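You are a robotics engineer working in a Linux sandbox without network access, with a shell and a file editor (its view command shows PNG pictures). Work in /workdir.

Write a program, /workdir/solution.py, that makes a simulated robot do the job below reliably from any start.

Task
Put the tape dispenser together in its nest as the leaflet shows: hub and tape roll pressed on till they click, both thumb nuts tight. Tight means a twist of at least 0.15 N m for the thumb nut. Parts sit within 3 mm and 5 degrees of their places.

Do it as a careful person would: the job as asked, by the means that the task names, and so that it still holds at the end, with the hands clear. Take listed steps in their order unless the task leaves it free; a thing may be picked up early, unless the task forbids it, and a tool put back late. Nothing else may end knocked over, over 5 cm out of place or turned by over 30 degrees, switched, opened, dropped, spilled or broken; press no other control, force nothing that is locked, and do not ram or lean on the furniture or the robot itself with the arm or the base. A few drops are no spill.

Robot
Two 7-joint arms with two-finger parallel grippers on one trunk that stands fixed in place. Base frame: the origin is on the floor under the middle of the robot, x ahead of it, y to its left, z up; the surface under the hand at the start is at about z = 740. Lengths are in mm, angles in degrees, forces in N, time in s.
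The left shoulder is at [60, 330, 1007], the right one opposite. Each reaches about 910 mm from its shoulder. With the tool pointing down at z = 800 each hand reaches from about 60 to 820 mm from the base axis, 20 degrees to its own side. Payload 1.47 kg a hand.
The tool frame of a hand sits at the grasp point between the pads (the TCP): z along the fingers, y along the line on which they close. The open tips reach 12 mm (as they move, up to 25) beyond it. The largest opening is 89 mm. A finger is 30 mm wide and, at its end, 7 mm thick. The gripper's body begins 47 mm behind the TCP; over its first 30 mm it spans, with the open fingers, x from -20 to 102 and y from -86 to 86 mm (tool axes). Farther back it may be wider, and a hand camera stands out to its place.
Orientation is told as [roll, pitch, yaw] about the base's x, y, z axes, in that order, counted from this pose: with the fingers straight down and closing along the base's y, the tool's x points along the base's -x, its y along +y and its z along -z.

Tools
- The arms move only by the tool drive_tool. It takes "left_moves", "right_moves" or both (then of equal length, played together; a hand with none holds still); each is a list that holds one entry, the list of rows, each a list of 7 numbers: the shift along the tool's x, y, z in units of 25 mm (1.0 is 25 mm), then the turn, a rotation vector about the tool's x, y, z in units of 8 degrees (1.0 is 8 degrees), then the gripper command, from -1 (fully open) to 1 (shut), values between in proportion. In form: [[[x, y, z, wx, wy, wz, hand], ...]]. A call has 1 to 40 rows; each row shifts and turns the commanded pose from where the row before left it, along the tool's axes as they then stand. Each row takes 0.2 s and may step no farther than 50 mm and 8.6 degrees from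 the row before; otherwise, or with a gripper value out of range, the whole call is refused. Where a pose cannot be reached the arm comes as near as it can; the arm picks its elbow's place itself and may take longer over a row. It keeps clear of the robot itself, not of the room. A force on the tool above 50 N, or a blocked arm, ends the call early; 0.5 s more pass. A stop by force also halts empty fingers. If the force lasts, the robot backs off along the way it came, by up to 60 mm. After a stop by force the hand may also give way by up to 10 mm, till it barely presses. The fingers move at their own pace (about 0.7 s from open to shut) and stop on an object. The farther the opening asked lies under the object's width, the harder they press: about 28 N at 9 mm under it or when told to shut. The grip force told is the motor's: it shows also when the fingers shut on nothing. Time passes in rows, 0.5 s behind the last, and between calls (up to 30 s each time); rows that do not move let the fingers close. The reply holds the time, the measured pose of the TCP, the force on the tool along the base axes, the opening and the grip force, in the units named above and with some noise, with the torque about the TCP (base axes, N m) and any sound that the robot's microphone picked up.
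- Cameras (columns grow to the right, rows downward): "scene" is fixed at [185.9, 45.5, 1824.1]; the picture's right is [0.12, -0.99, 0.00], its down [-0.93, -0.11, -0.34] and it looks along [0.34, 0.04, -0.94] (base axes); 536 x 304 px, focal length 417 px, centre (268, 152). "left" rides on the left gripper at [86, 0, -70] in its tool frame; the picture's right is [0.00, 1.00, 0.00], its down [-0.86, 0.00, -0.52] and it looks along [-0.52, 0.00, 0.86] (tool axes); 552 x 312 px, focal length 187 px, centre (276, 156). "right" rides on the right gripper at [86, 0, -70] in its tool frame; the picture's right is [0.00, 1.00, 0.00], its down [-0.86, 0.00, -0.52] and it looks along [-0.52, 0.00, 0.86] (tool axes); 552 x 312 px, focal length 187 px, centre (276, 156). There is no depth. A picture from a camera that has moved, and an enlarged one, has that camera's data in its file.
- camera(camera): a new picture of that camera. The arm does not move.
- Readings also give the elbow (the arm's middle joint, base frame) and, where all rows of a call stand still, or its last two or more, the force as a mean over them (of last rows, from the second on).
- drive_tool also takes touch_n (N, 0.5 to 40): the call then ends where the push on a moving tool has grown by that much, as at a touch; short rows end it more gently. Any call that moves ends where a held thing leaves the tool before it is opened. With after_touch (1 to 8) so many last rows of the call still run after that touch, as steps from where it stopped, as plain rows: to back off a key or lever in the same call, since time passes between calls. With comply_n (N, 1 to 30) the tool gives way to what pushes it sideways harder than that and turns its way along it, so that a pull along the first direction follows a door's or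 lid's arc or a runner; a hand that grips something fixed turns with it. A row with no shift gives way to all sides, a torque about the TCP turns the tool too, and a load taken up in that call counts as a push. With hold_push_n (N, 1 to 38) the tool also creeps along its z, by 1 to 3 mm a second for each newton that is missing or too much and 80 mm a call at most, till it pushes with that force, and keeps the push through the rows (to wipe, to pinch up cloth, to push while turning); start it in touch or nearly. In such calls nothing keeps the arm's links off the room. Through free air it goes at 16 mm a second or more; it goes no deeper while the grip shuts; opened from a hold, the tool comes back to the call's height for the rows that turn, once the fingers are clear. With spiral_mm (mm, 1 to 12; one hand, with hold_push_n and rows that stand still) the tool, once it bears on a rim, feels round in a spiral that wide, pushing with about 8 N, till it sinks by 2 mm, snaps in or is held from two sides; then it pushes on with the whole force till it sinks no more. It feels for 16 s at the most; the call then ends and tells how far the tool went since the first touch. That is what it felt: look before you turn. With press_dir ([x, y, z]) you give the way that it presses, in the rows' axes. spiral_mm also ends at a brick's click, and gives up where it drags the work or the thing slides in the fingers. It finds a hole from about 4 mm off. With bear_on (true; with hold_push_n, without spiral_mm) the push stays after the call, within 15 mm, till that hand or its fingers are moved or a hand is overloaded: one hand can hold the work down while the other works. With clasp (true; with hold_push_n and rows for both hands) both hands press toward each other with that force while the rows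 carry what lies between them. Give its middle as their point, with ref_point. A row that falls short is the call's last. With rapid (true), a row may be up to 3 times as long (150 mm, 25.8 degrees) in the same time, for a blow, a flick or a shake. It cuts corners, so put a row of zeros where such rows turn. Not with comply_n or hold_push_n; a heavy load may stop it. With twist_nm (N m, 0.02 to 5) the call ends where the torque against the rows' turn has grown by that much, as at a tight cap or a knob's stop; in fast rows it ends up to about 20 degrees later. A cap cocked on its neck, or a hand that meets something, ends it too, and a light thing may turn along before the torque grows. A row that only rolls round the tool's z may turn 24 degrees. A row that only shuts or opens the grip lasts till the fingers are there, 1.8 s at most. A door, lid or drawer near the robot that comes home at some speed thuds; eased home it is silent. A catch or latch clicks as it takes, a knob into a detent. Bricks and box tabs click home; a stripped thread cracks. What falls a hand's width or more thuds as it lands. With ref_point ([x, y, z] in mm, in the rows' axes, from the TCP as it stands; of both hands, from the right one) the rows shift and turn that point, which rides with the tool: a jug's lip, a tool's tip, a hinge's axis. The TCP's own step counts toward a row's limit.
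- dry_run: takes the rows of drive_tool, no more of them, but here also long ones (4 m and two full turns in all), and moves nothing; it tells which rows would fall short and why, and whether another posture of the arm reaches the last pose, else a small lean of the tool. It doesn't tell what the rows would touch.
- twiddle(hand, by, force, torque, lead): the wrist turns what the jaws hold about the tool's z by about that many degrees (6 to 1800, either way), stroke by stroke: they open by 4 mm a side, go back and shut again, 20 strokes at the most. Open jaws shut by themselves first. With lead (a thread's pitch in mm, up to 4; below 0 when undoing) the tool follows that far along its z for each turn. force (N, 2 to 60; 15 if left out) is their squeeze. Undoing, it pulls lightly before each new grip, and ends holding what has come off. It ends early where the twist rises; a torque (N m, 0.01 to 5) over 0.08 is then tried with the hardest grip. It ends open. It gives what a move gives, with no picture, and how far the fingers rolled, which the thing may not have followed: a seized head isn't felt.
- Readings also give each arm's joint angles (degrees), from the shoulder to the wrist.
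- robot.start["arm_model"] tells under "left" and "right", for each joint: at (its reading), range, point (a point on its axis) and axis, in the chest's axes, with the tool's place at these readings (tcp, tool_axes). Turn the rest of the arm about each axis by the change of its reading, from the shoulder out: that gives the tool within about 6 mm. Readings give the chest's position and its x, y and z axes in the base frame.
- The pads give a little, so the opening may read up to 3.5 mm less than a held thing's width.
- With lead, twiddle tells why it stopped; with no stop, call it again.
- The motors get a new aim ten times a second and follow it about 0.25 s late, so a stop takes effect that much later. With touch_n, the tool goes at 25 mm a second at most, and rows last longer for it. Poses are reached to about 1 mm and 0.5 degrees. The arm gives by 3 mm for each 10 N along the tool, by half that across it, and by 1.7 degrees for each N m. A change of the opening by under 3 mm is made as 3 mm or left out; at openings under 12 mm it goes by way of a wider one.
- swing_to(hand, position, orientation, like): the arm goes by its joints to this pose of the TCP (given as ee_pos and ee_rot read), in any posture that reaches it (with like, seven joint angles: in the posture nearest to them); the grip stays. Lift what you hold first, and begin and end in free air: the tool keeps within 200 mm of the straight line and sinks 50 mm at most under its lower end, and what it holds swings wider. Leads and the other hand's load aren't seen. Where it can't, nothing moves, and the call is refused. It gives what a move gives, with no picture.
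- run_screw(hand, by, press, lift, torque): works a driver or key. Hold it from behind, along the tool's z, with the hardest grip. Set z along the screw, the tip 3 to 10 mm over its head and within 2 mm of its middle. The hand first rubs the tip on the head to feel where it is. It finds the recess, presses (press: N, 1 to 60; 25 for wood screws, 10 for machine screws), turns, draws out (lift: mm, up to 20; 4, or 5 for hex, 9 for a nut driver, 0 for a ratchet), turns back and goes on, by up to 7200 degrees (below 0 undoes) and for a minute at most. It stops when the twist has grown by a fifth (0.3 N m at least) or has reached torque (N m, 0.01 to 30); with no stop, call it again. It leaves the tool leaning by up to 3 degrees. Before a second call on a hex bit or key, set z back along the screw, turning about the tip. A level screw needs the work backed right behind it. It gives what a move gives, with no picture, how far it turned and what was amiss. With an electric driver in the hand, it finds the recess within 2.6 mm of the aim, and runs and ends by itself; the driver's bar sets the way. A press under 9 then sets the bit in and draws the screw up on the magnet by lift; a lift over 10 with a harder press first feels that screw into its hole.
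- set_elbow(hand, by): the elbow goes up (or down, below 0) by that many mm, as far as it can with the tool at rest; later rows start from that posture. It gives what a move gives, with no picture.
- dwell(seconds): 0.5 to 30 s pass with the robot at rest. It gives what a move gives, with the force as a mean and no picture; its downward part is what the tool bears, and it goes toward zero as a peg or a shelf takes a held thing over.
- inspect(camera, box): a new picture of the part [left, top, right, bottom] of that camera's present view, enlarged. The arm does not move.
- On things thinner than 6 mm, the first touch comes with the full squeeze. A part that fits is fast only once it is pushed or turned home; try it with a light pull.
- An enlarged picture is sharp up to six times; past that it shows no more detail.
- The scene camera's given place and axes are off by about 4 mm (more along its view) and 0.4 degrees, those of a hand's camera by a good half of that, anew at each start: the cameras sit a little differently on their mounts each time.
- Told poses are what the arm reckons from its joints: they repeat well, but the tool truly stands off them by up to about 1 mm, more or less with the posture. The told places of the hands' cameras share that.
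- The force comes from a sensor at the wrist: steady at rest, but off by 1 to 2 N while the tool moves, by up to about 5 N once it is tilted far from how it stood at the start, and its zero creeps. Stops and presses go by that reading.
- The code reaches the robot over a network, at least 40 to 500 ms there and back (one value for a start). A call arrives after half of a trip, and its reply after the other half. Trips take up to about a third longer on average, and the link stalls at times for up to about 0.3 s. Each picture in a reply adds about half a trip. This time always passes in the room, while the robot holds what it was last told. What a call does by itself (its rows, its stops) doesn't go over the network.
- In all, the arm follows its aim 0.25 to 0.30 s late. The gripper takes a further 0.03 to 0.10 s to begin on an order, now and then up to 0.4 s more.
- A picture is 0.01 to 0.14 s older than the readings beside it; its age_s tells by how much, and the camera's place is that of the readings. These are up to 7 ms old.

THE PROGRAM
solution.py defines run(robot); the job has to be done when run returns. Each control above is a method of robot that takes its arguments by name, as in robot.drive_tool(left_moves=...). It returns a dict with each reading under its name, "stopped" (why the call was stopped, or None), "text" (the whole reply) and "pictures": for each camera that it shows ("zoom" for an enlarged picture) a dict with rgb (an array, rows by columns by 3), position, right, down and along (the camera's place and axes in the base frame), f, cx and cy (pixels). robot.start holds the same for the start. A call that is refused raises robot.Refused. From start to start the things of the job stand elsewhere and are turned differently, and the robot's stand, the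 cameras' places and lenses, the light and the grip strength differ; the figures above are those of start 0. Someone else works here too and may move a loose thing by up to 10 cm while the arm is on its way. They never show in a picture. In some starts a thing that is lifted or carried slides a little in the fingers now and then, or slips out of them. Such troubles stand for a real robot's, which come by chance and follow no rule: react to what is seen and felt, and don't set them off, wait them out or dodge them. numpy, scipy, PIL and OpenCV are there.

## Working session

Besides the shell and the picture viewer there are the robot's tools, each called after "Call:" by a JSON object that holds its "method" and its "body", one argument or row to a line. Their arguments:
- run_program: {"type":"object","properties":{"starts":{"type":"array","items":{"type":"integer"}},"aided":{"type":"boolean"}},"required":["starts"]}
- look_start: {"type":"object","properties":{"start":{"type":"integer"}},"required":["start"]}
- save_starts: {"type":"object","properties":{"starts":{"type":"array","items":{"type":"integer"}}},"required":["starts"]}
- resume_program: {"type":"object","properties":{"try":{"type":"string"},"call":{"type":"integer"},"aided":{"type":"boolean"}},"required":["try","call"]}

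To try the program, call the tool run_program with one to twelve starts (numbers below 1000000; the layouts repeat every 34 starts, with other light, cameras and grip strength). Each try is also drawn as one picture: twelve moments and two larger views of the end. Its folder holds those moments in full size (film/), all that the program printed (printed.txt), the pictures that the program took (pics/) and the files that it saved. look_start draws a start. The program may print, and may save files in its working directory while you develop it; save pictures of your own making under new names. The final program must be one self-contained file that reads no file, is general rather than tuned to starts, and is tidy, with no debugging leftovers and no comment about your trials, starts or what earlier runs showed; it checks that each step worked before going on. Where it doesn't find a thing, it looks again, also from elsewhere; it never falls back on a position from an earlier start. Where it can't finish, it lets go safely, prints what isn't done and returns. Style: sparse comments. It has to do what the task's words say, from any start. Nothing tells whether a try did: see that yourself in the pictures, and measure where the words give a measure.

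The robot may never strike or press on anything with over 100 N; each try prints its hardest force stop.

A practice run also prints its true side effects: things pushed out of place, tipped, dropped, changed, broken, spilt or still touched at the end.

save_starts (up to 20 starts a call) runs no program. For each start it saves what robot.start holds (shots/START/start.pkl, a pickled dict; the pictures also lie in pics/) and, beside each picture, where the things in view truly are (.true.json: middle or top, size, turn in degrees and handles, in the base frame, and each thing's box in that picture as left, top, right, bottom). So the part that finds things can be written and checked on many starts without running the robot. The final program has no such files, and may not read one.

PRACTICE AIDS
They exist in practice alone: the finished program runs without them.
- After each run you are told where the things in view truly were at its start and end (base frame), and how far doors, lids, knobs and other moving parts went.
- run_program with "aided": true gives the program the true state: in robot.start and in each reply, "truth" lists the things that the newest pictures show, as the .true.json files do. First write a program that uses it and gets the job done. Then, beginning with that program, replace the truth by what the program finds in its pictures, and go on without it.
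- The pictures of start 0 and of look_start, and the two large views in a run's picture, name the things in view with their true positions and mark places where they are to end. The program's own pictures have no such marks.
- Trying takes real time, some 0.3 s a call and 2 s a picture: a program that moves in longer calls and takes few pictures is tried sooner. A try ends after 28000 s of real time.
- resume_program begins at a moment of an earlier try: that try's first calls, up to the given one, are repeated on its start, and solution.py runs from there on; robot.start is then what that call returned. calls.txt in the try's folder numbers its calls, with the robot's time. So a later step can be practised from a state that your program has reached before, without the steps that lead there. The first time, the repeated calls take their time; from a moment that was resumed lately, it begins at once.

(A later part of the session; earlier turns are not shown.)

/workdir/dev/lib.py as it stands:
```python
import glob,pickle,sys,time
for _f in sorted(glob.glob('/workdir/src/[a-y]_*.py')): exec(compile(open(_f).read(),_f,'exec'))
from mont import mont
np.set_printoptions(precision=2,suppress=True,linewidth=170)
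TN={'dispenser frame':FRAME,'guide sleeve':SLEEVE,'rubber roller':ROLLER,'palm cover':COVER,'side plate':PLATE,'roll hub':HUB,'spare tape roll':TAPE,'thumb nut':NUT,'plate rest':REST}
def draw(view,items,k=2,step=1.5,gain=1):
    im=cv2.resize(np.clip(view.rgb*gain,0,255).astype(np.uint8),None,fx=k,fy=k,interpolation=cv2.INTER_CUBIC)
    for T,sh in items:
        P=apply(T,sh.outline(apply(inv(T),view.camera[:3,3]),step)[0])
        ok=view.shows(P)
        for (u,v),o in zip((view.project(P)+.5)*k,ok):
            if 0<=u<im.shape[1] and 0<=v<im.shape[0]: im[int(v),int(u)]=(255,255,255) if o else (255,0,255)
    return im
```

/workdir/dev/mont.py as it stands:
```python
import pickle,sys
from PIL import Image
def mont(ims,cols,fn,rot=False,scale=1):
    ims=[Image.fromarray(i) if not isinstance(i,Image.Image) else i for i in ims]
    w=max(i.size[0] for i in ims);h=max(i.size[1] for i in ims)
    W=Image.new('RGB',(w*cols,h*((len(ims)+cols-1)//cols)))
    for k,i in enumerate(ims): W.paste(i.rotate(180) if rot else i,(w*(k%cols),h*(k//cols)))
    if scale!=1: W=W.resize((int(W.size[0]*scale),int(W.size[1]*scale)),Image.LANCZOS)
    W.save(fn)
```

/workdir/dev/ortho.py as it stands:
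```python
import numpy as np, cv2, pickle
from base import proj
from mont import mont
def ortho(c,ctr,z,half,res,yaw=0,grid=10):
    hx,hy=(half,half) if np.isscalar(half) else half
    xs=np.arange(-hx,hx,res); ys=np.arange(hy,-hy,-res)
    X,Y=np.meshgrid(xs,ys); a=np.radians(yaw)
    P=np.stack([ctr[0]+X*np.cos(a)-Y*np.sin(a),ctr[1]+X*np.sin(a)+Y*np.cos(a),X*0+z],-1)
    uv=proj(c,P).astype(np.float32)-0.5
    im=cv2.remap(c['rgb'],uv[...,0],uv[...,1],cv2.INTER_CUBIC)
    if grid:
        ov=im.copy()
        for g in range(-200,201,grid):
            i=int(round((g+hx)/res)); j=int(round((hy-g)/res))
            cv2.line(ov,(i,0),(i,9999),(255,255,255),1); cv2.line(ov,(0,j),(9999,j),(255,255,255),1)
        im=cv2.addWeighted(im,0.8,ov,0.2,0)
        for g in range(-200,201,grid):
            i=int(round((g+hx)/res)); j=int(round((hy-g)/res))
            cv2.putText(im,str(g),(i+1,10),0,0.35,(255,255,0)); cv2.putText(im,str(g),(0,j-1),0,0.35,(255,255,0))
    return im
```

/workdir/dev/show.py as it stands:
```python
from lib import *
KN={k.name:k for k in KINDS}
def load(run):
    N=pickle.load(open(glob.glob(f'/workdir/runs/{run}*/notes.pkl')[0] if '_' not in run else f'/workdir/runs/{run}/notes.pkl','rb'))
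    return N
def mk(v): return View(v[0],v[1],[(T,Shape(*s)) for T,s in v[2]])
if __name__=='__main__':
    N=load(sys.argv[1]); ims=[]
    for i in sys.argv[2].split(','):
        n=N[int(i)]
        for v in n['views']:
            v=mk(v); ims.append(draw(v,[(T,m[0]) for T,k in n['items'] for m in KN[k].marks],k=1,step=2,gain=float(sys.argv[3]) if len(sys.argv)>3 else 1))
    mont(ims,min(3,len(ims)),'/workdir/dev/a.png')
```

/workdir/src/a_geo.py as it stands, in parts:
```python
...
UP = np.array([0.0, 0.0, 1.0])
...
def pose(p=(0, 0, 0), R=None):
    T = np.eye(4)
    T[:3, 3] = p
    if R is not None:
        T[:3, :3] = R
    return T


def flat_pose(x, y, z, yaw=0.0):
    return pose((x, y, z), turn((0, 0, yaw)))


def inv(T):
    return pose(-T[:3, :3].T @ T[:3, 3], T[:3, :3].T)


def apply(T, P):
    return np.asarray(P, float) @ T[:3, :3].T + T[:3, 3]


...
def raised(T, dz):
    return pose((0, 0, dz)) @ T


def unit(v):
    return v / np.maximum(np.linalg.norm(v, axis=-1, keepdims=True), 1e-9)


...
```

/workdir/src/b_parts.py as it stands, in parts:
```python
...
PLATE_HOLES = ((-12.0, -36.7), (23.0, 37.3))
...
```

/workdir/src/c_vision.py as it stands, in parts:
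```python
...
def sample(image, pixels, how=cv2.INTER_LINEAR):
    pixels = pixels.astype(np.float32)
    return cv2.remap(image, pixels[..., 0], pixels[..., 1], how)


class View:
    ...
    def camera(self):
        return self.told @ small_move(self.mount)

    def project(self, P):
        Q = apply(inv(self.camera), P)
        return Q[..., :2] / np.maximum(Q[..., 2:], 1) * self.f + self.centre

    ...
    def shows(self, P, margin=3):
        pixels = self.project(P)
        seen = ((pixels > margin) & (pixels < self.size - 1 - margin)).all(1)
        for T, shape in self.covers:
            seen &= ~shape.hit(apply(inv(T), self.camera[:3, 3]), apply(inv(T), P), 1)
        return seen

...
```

View /workdir/dev/a.png

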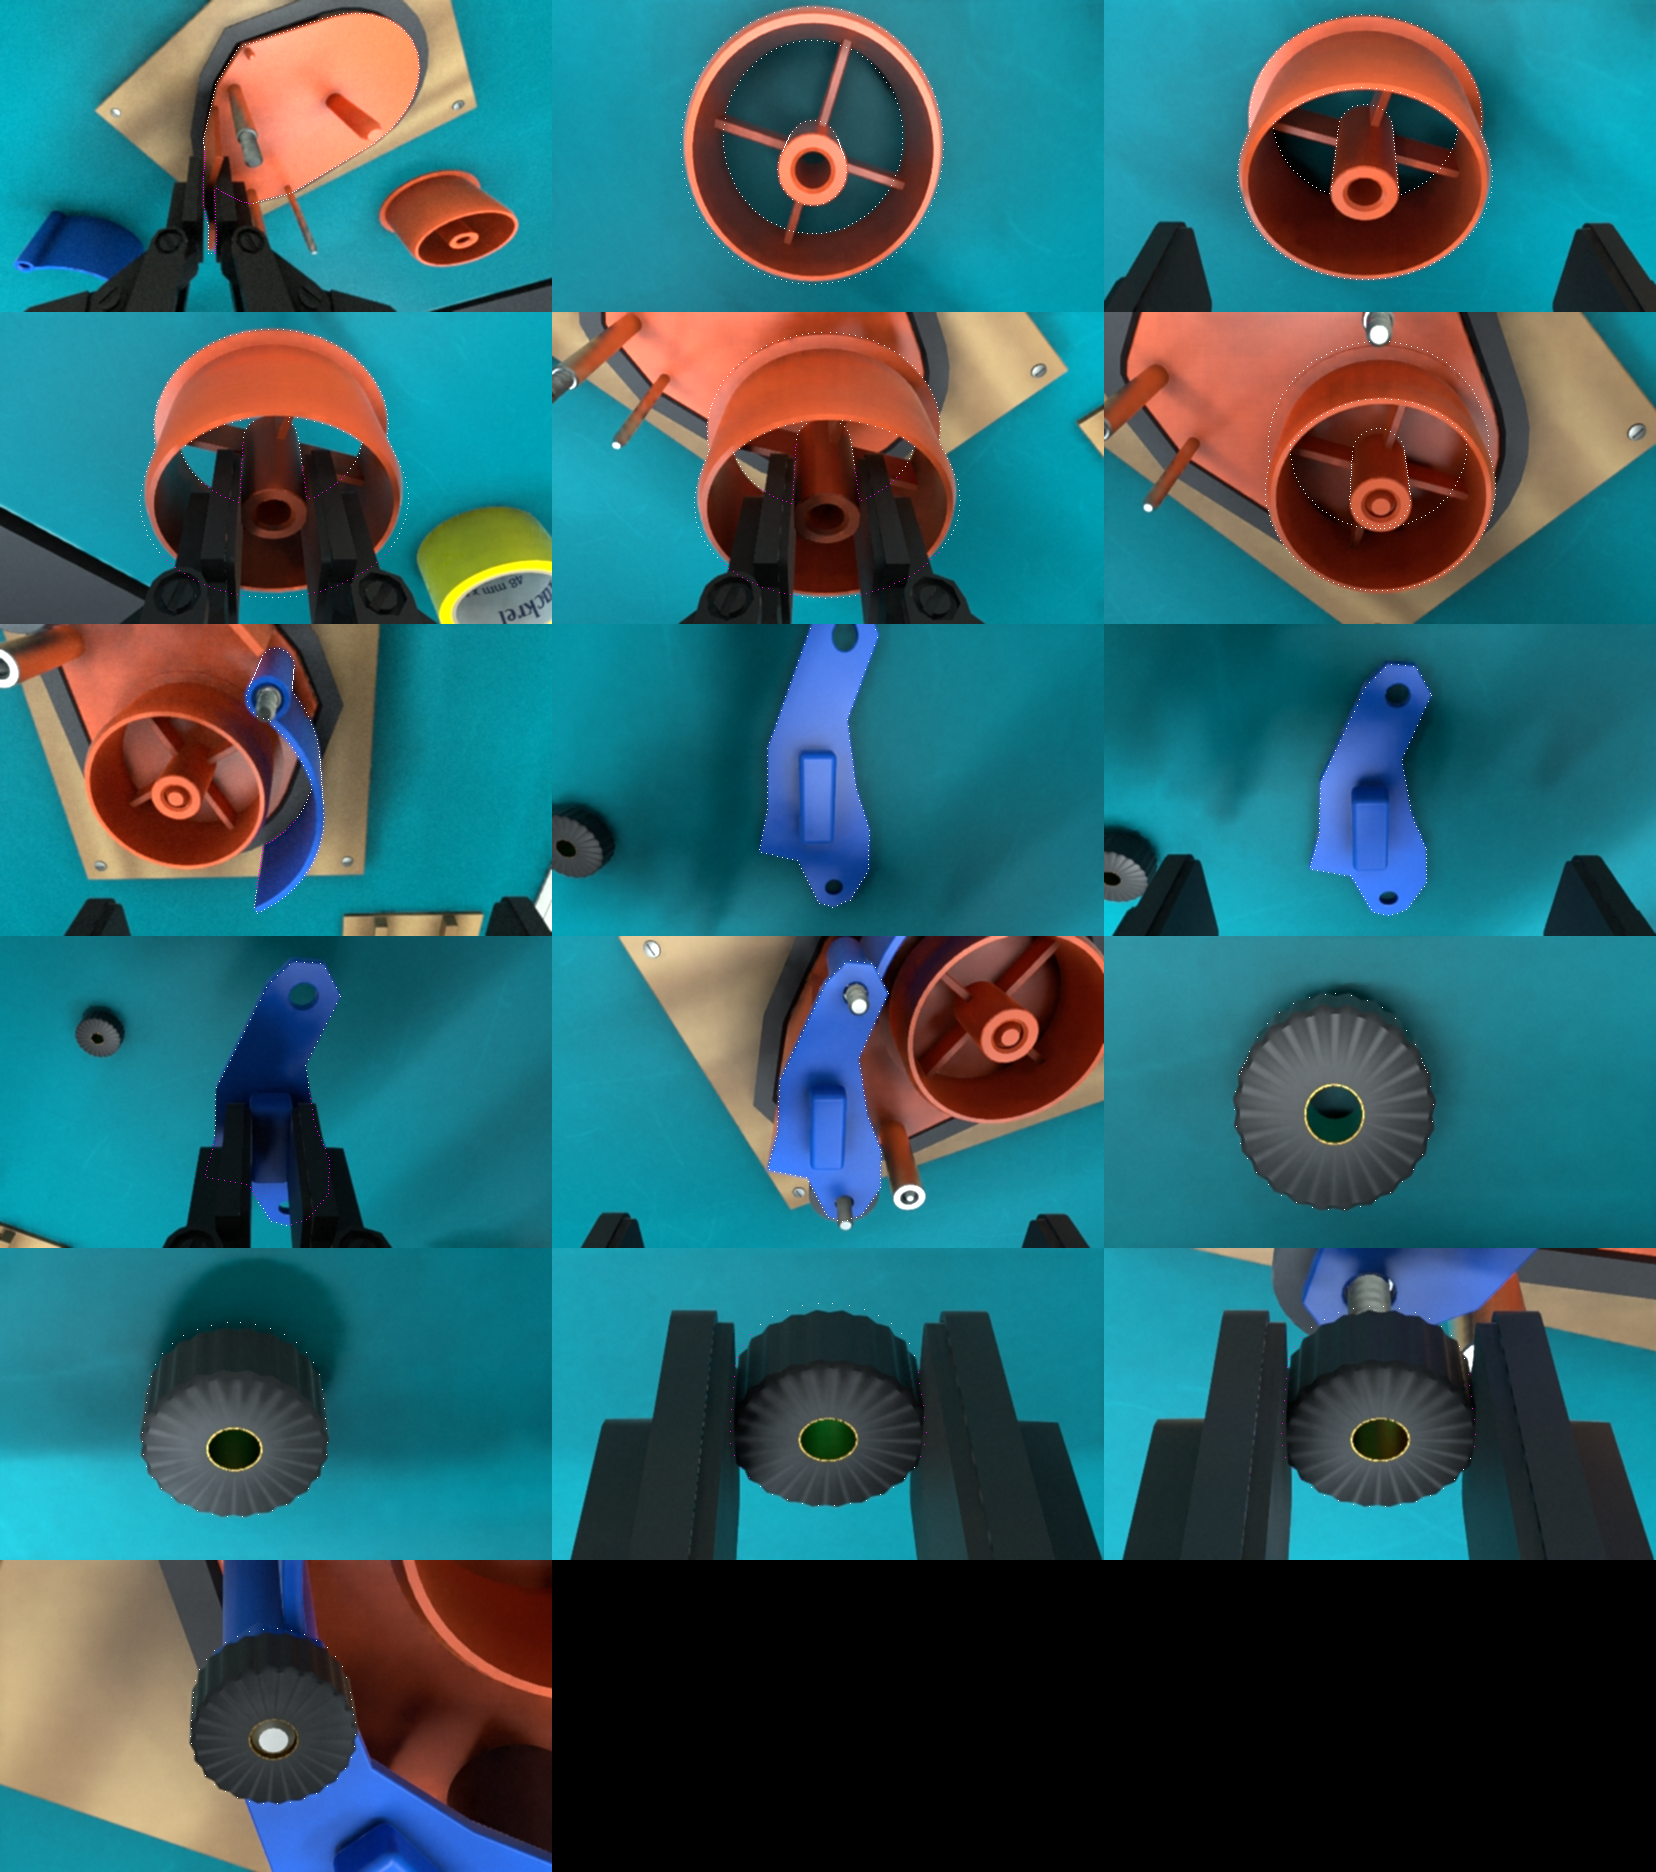

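```bash
cd /workdir/dev && cat > rings.py <<'E'
from show import *
def ringfit(groups, rings, fixz, win=0.6, pix=None):
    # groups: list of (views, T); rings: list of [r,z,side,pol]
    R=np.array([r[:2] for r in rings],float); C=np.array([T[:3,3] for _,T in groups]); n=len(R)
    for it in range(8):
        A=[];B=[]
        for g,(views,T) in enumerate(groups):
            for v in views:
                eye=v.camera[:3,3]
                for k,(_,_,side,pol) in enumerate(rings):
                    a=np.linspace(0,2*np.pi,90,False); U=np.c_[np.cos(a),np.sin(a),0*a]; Tg=np.c_[-U[:,1],U[:,0],0*a]
                    P=C[g]+U*R[k,0]+UP*R[k,1]; near=((eye-P)*U).sum(1)>0
                    ok=v.shows(P,8)&({'all':near|~near,'near':near,'far':~near}[side])
                    if ok.sum()<3: continue
                    P,U,Tg=P[ok],U[ok],Tg[ok]; N=unit(np.cross(Tg,P-eye)); N*=np.sign((N*U).sum(1))[:,None]
                    s=np.linspace(-win,win,41)*(1 if it<3 else .6); px=v.project(P[:,None]+s[:,None]*N[:,None])
                    I=cv2.GaussianBlur(sample(v.rgb,px,cv2.INTER_CUBIC),(7,1),1.5); d=I[:,2:]-I[:,:-2]
                    e=np.linalg.norm(d,axis=2) if pol==0 else -pol*d.sum(2)
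                    j=e.argmax(1); good=(j>1)&(j<37); off=s[j+1]
                    J=np.zeros((len(P),2*n+3*len(C))); J[:,2*k]=(N*U).sum(1); J[:,2*k+1]=N[:,2]; J[:,2*n+3*g:2*n+3*g+3]=N
                    w=good/np.sqrt(1+(off/(0.4 if it<3 else 0.12))**2); A.append(J*w[:,None]); B.append(off*w)
        pr=np.eye(2*n+3*len(C))*0.05
        for k in fixz: pr[2*k+1,2*k+1]=1e3
        A=np.vstack(A+[pr]);B=np.concatenate(B+[np.zeros(len(pr))]); x=np.linalg.lstsq(A,B,rcond=None)[0]
        R+=x[:2*n].reshape(-1,2); C+=x[2*n:].reshape(-1,3)
    print('  ',R.round(2).tolist(),C.round(2).tolist(),'rms %.3f'%B[B!=0].std()); return R,C
def G(run,i):
    n=load(run)[i]; return [mk(v) for v in n['views']],n['items'][0][0]
if __name__=='__main__':
    print('hub'); g=G('010',5); g=(g[0],raised(g[1],1.5))
    ringfit([g],[[36.8,36.5,'far',0],[34,36.5,'all',0],[10,37.5,'all',1],[5.3,36,'far',-1],[42,2,'far',0],[42,0,'near',0],[34,0,'far',0],[6.8,38,'far',0]],[5],1.0)
    print('sleeve'); ringfit([G('009',15),G('010',15)],[[6.2,50,'all',1],[4.0,50,'all',-1],[2.8,48.6,'all',-1],[6.5,0,'near',0]],[0,1])
    print('roller'); ringfit([G('009',20),G('010',20)],[[14,49.5,'far',0],[14,49.5,'near',1],[4.3,48.6,'all',-1],[14,0,'near',0]],[0])
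    print('nut'); ringfit([G('010',35),G('010',40)],[[3.05,12,'all',-1],[3.4,12,'all',1],[11.3,10.8,'far',0],[11.3,1,'near',0]],[0,1])
    print('tape'); ringfit([G('009',10)],[[49.5,48,'far',0],[49.5,48,'near',0],[40.8,48,'all',0],[38,48,'near',0],[38,0,'far',0]],[0,1,2,3,4],1.0)
    from ortho import ortho
    ims=[]
    for run,i in (('010',30),):
        vs,T=G(run,i)
        for z in (4,13):
          for v in vs:
            C=v.camera; L=inv(T)@C; c=dict(rgb=np.clip(v.picture['rgb']*1.4,0,255).astype(np.uint8),position=L[:3,3],right=L[:3,0],down=L[:3,1],along=L[:3,2],f=v.f,cx=v.centre[0]+.5,cy=v.centre[1]+.5)
            ims.append(ortho(c,(0,0),z,(36,50),0.18,0,10))
    mont(ims,4,'a.png')
E
python rings.py; python -c "
import pickle
L=pickle.load(open('layouts.pkl','rb'))
for t in L[4]: print(t['name'],t['size'])"
```

```text
hub
   [[35.63, 36.72], [33.93, 36.37], [9.85, 36.23], [5.13, 35.26], [42.25, 0.35], [42.2, 0.0], [33.92, -1.56], [6.38, 36.5]] [[416.53, -13.58, 743.71]] rms 0.085
sleeve
   [[6.15, 50.0], [3.93, 50.0], [2.76, 48.63], [6.49, 0.78]] [[507.56, 119.15, 740.2], [508.1, 118.68, 742.2]] rms 0.061
roller
   [[13.87, 49.5], [13.68, 48.54], [4.32, 48.48], [13.96, 0.07]] [[458.21, 165.91, 740.57], [458.84, 165.77, 742.95]] rms 0.067
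nut
   [[3.21, 12.0], [3.47, 12.0], [11.56, 11.45], [11.57, 2.41]] [[615.75, -275.8, 741.84], [745.12, -355.64, 742.16]] rms 0.059
tape
   [[49.19, 48.0], [49.22, 48.0], [40.68, 48.0], [37.8, 48.0], [37.94, -0.0]] [[409.91, -264.94, 740.45]] rms 0.069
dispenser frame [144.0, 110.0, 73.0]
guide sleeve [13.0, 13.0, 50.0]
rubber roller [28.0, 28.0, 50.0]
palm cover [102.0, 35.0, 50.0]
side plate [64.0, 91.0, 13.0]
roll hub [84.0, 84.0, 38.0]
spare tape roll [99.0, 99.0, 48.0]
thumb nut [23.0, 23.0, 12.0]
thumb nut [23.0, 23.0, 12.0]Traceback (most recent call last):
  File "/workdir/dev/rings.py", line 42, in <module>
    C=v.camera; L=inv(T)@C; c=dict(rgb=np.clip(v.picture['rgb']*1.4,0,255).astype(np.uint8),position=L[:3,3],right=L[:3,0],down=L[:3,1],along=L[:3,2],f=v.f,cx=v.centre[0]+.5,cy=v.centre[1]+.5)
                                               ^^^^^^^^^
AttributeError: 'View' object has no attribute 'picture'
```

View /workdir/dev/a.png

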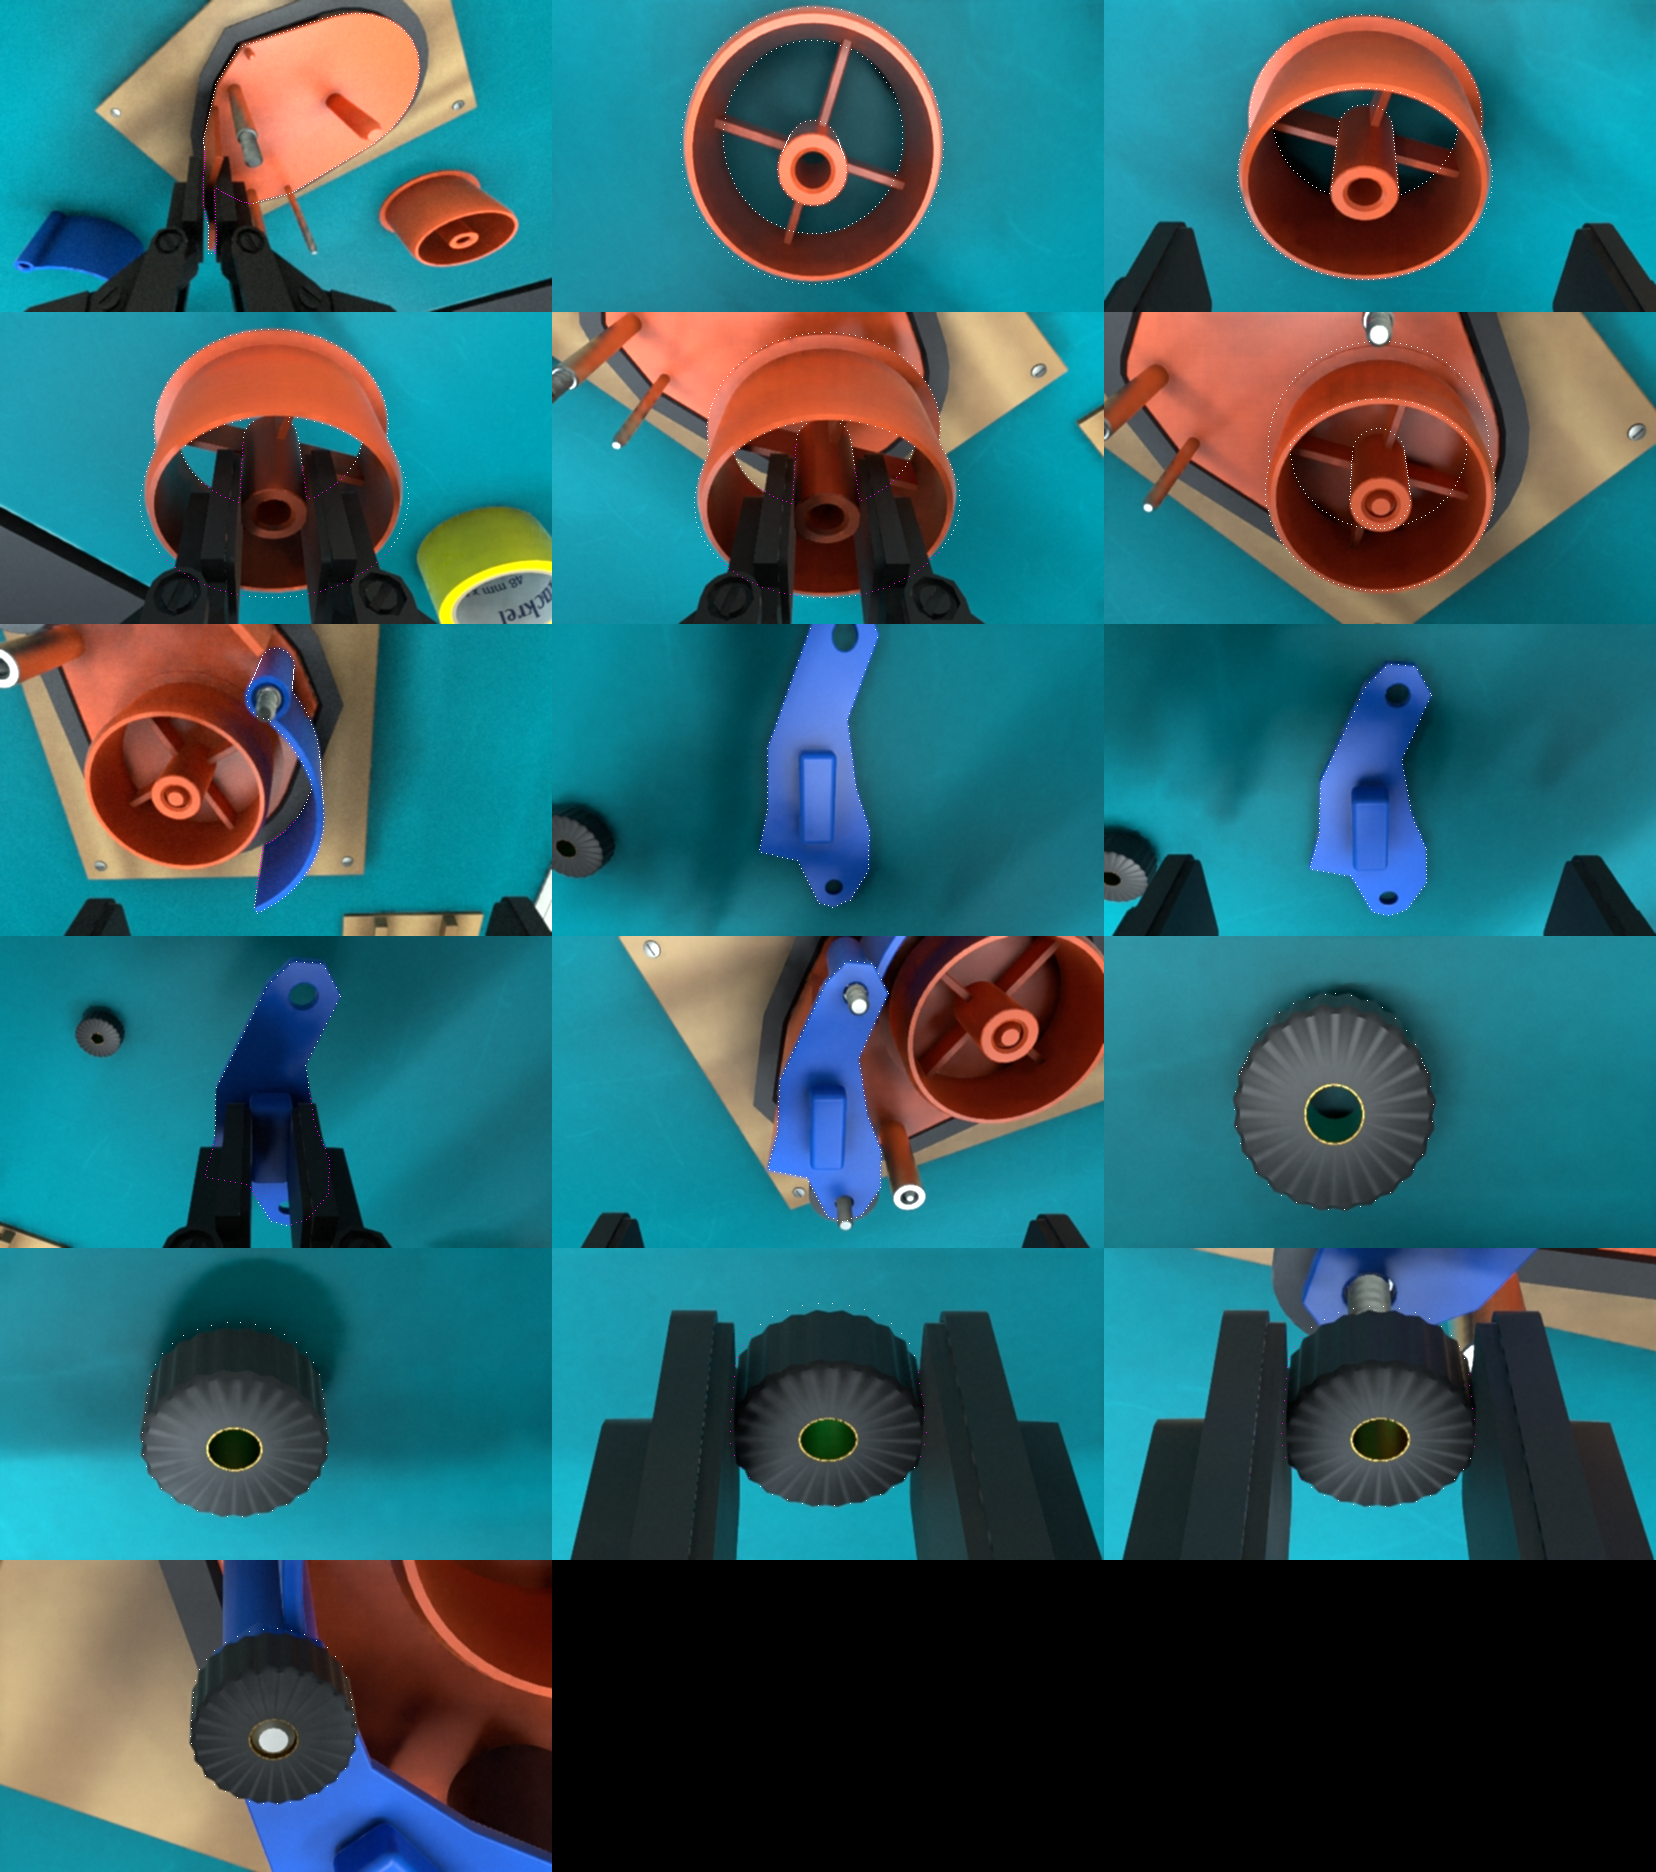

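```bash
cd /workdir/dev && python - <<'E'
from rings import *
from ortho import ortho
ims=[]
vs,T=G('010',30)
for z,v in ((4,vs[0]),(4,vs[1]),(13,vs[0]),(13,vs[1])):
    C=v.camera; L=inv(T@flat_pose(-3.5,0,0,-25))@C; c=dict(rgb=np.clip(v.rgb*1.4,0,255).astype(np.uint8),position=L[:3,3],right=L[:3,0],down=L[:3,1],along=L[:3,2],f=v.f,cx=v.centre[0]+.5,cy=v.centre[1]+.5)
    ims.append(ortho(c,(0,0),z,(24,54),0.15,0,10))
mont(ims,4,'a.png')
for h in PLATE_HOLES:
    R,C=ringfit([(vs,T@pose((*h,0)))],[[3.6,4,'all',-1]],[0],1.2); print(apply(inv(T),C))
E
```

```text
   [[3.61, 4.0]] [[654.91, -391.62, 741.63]] rms 0.083
[[-12.03 -36.74  -0.35]]
   [[3.65, 4.0]] [[701.18, -458.9, 741.76]] rms 0.074
[[22.9  37.07 -0.47]]
```

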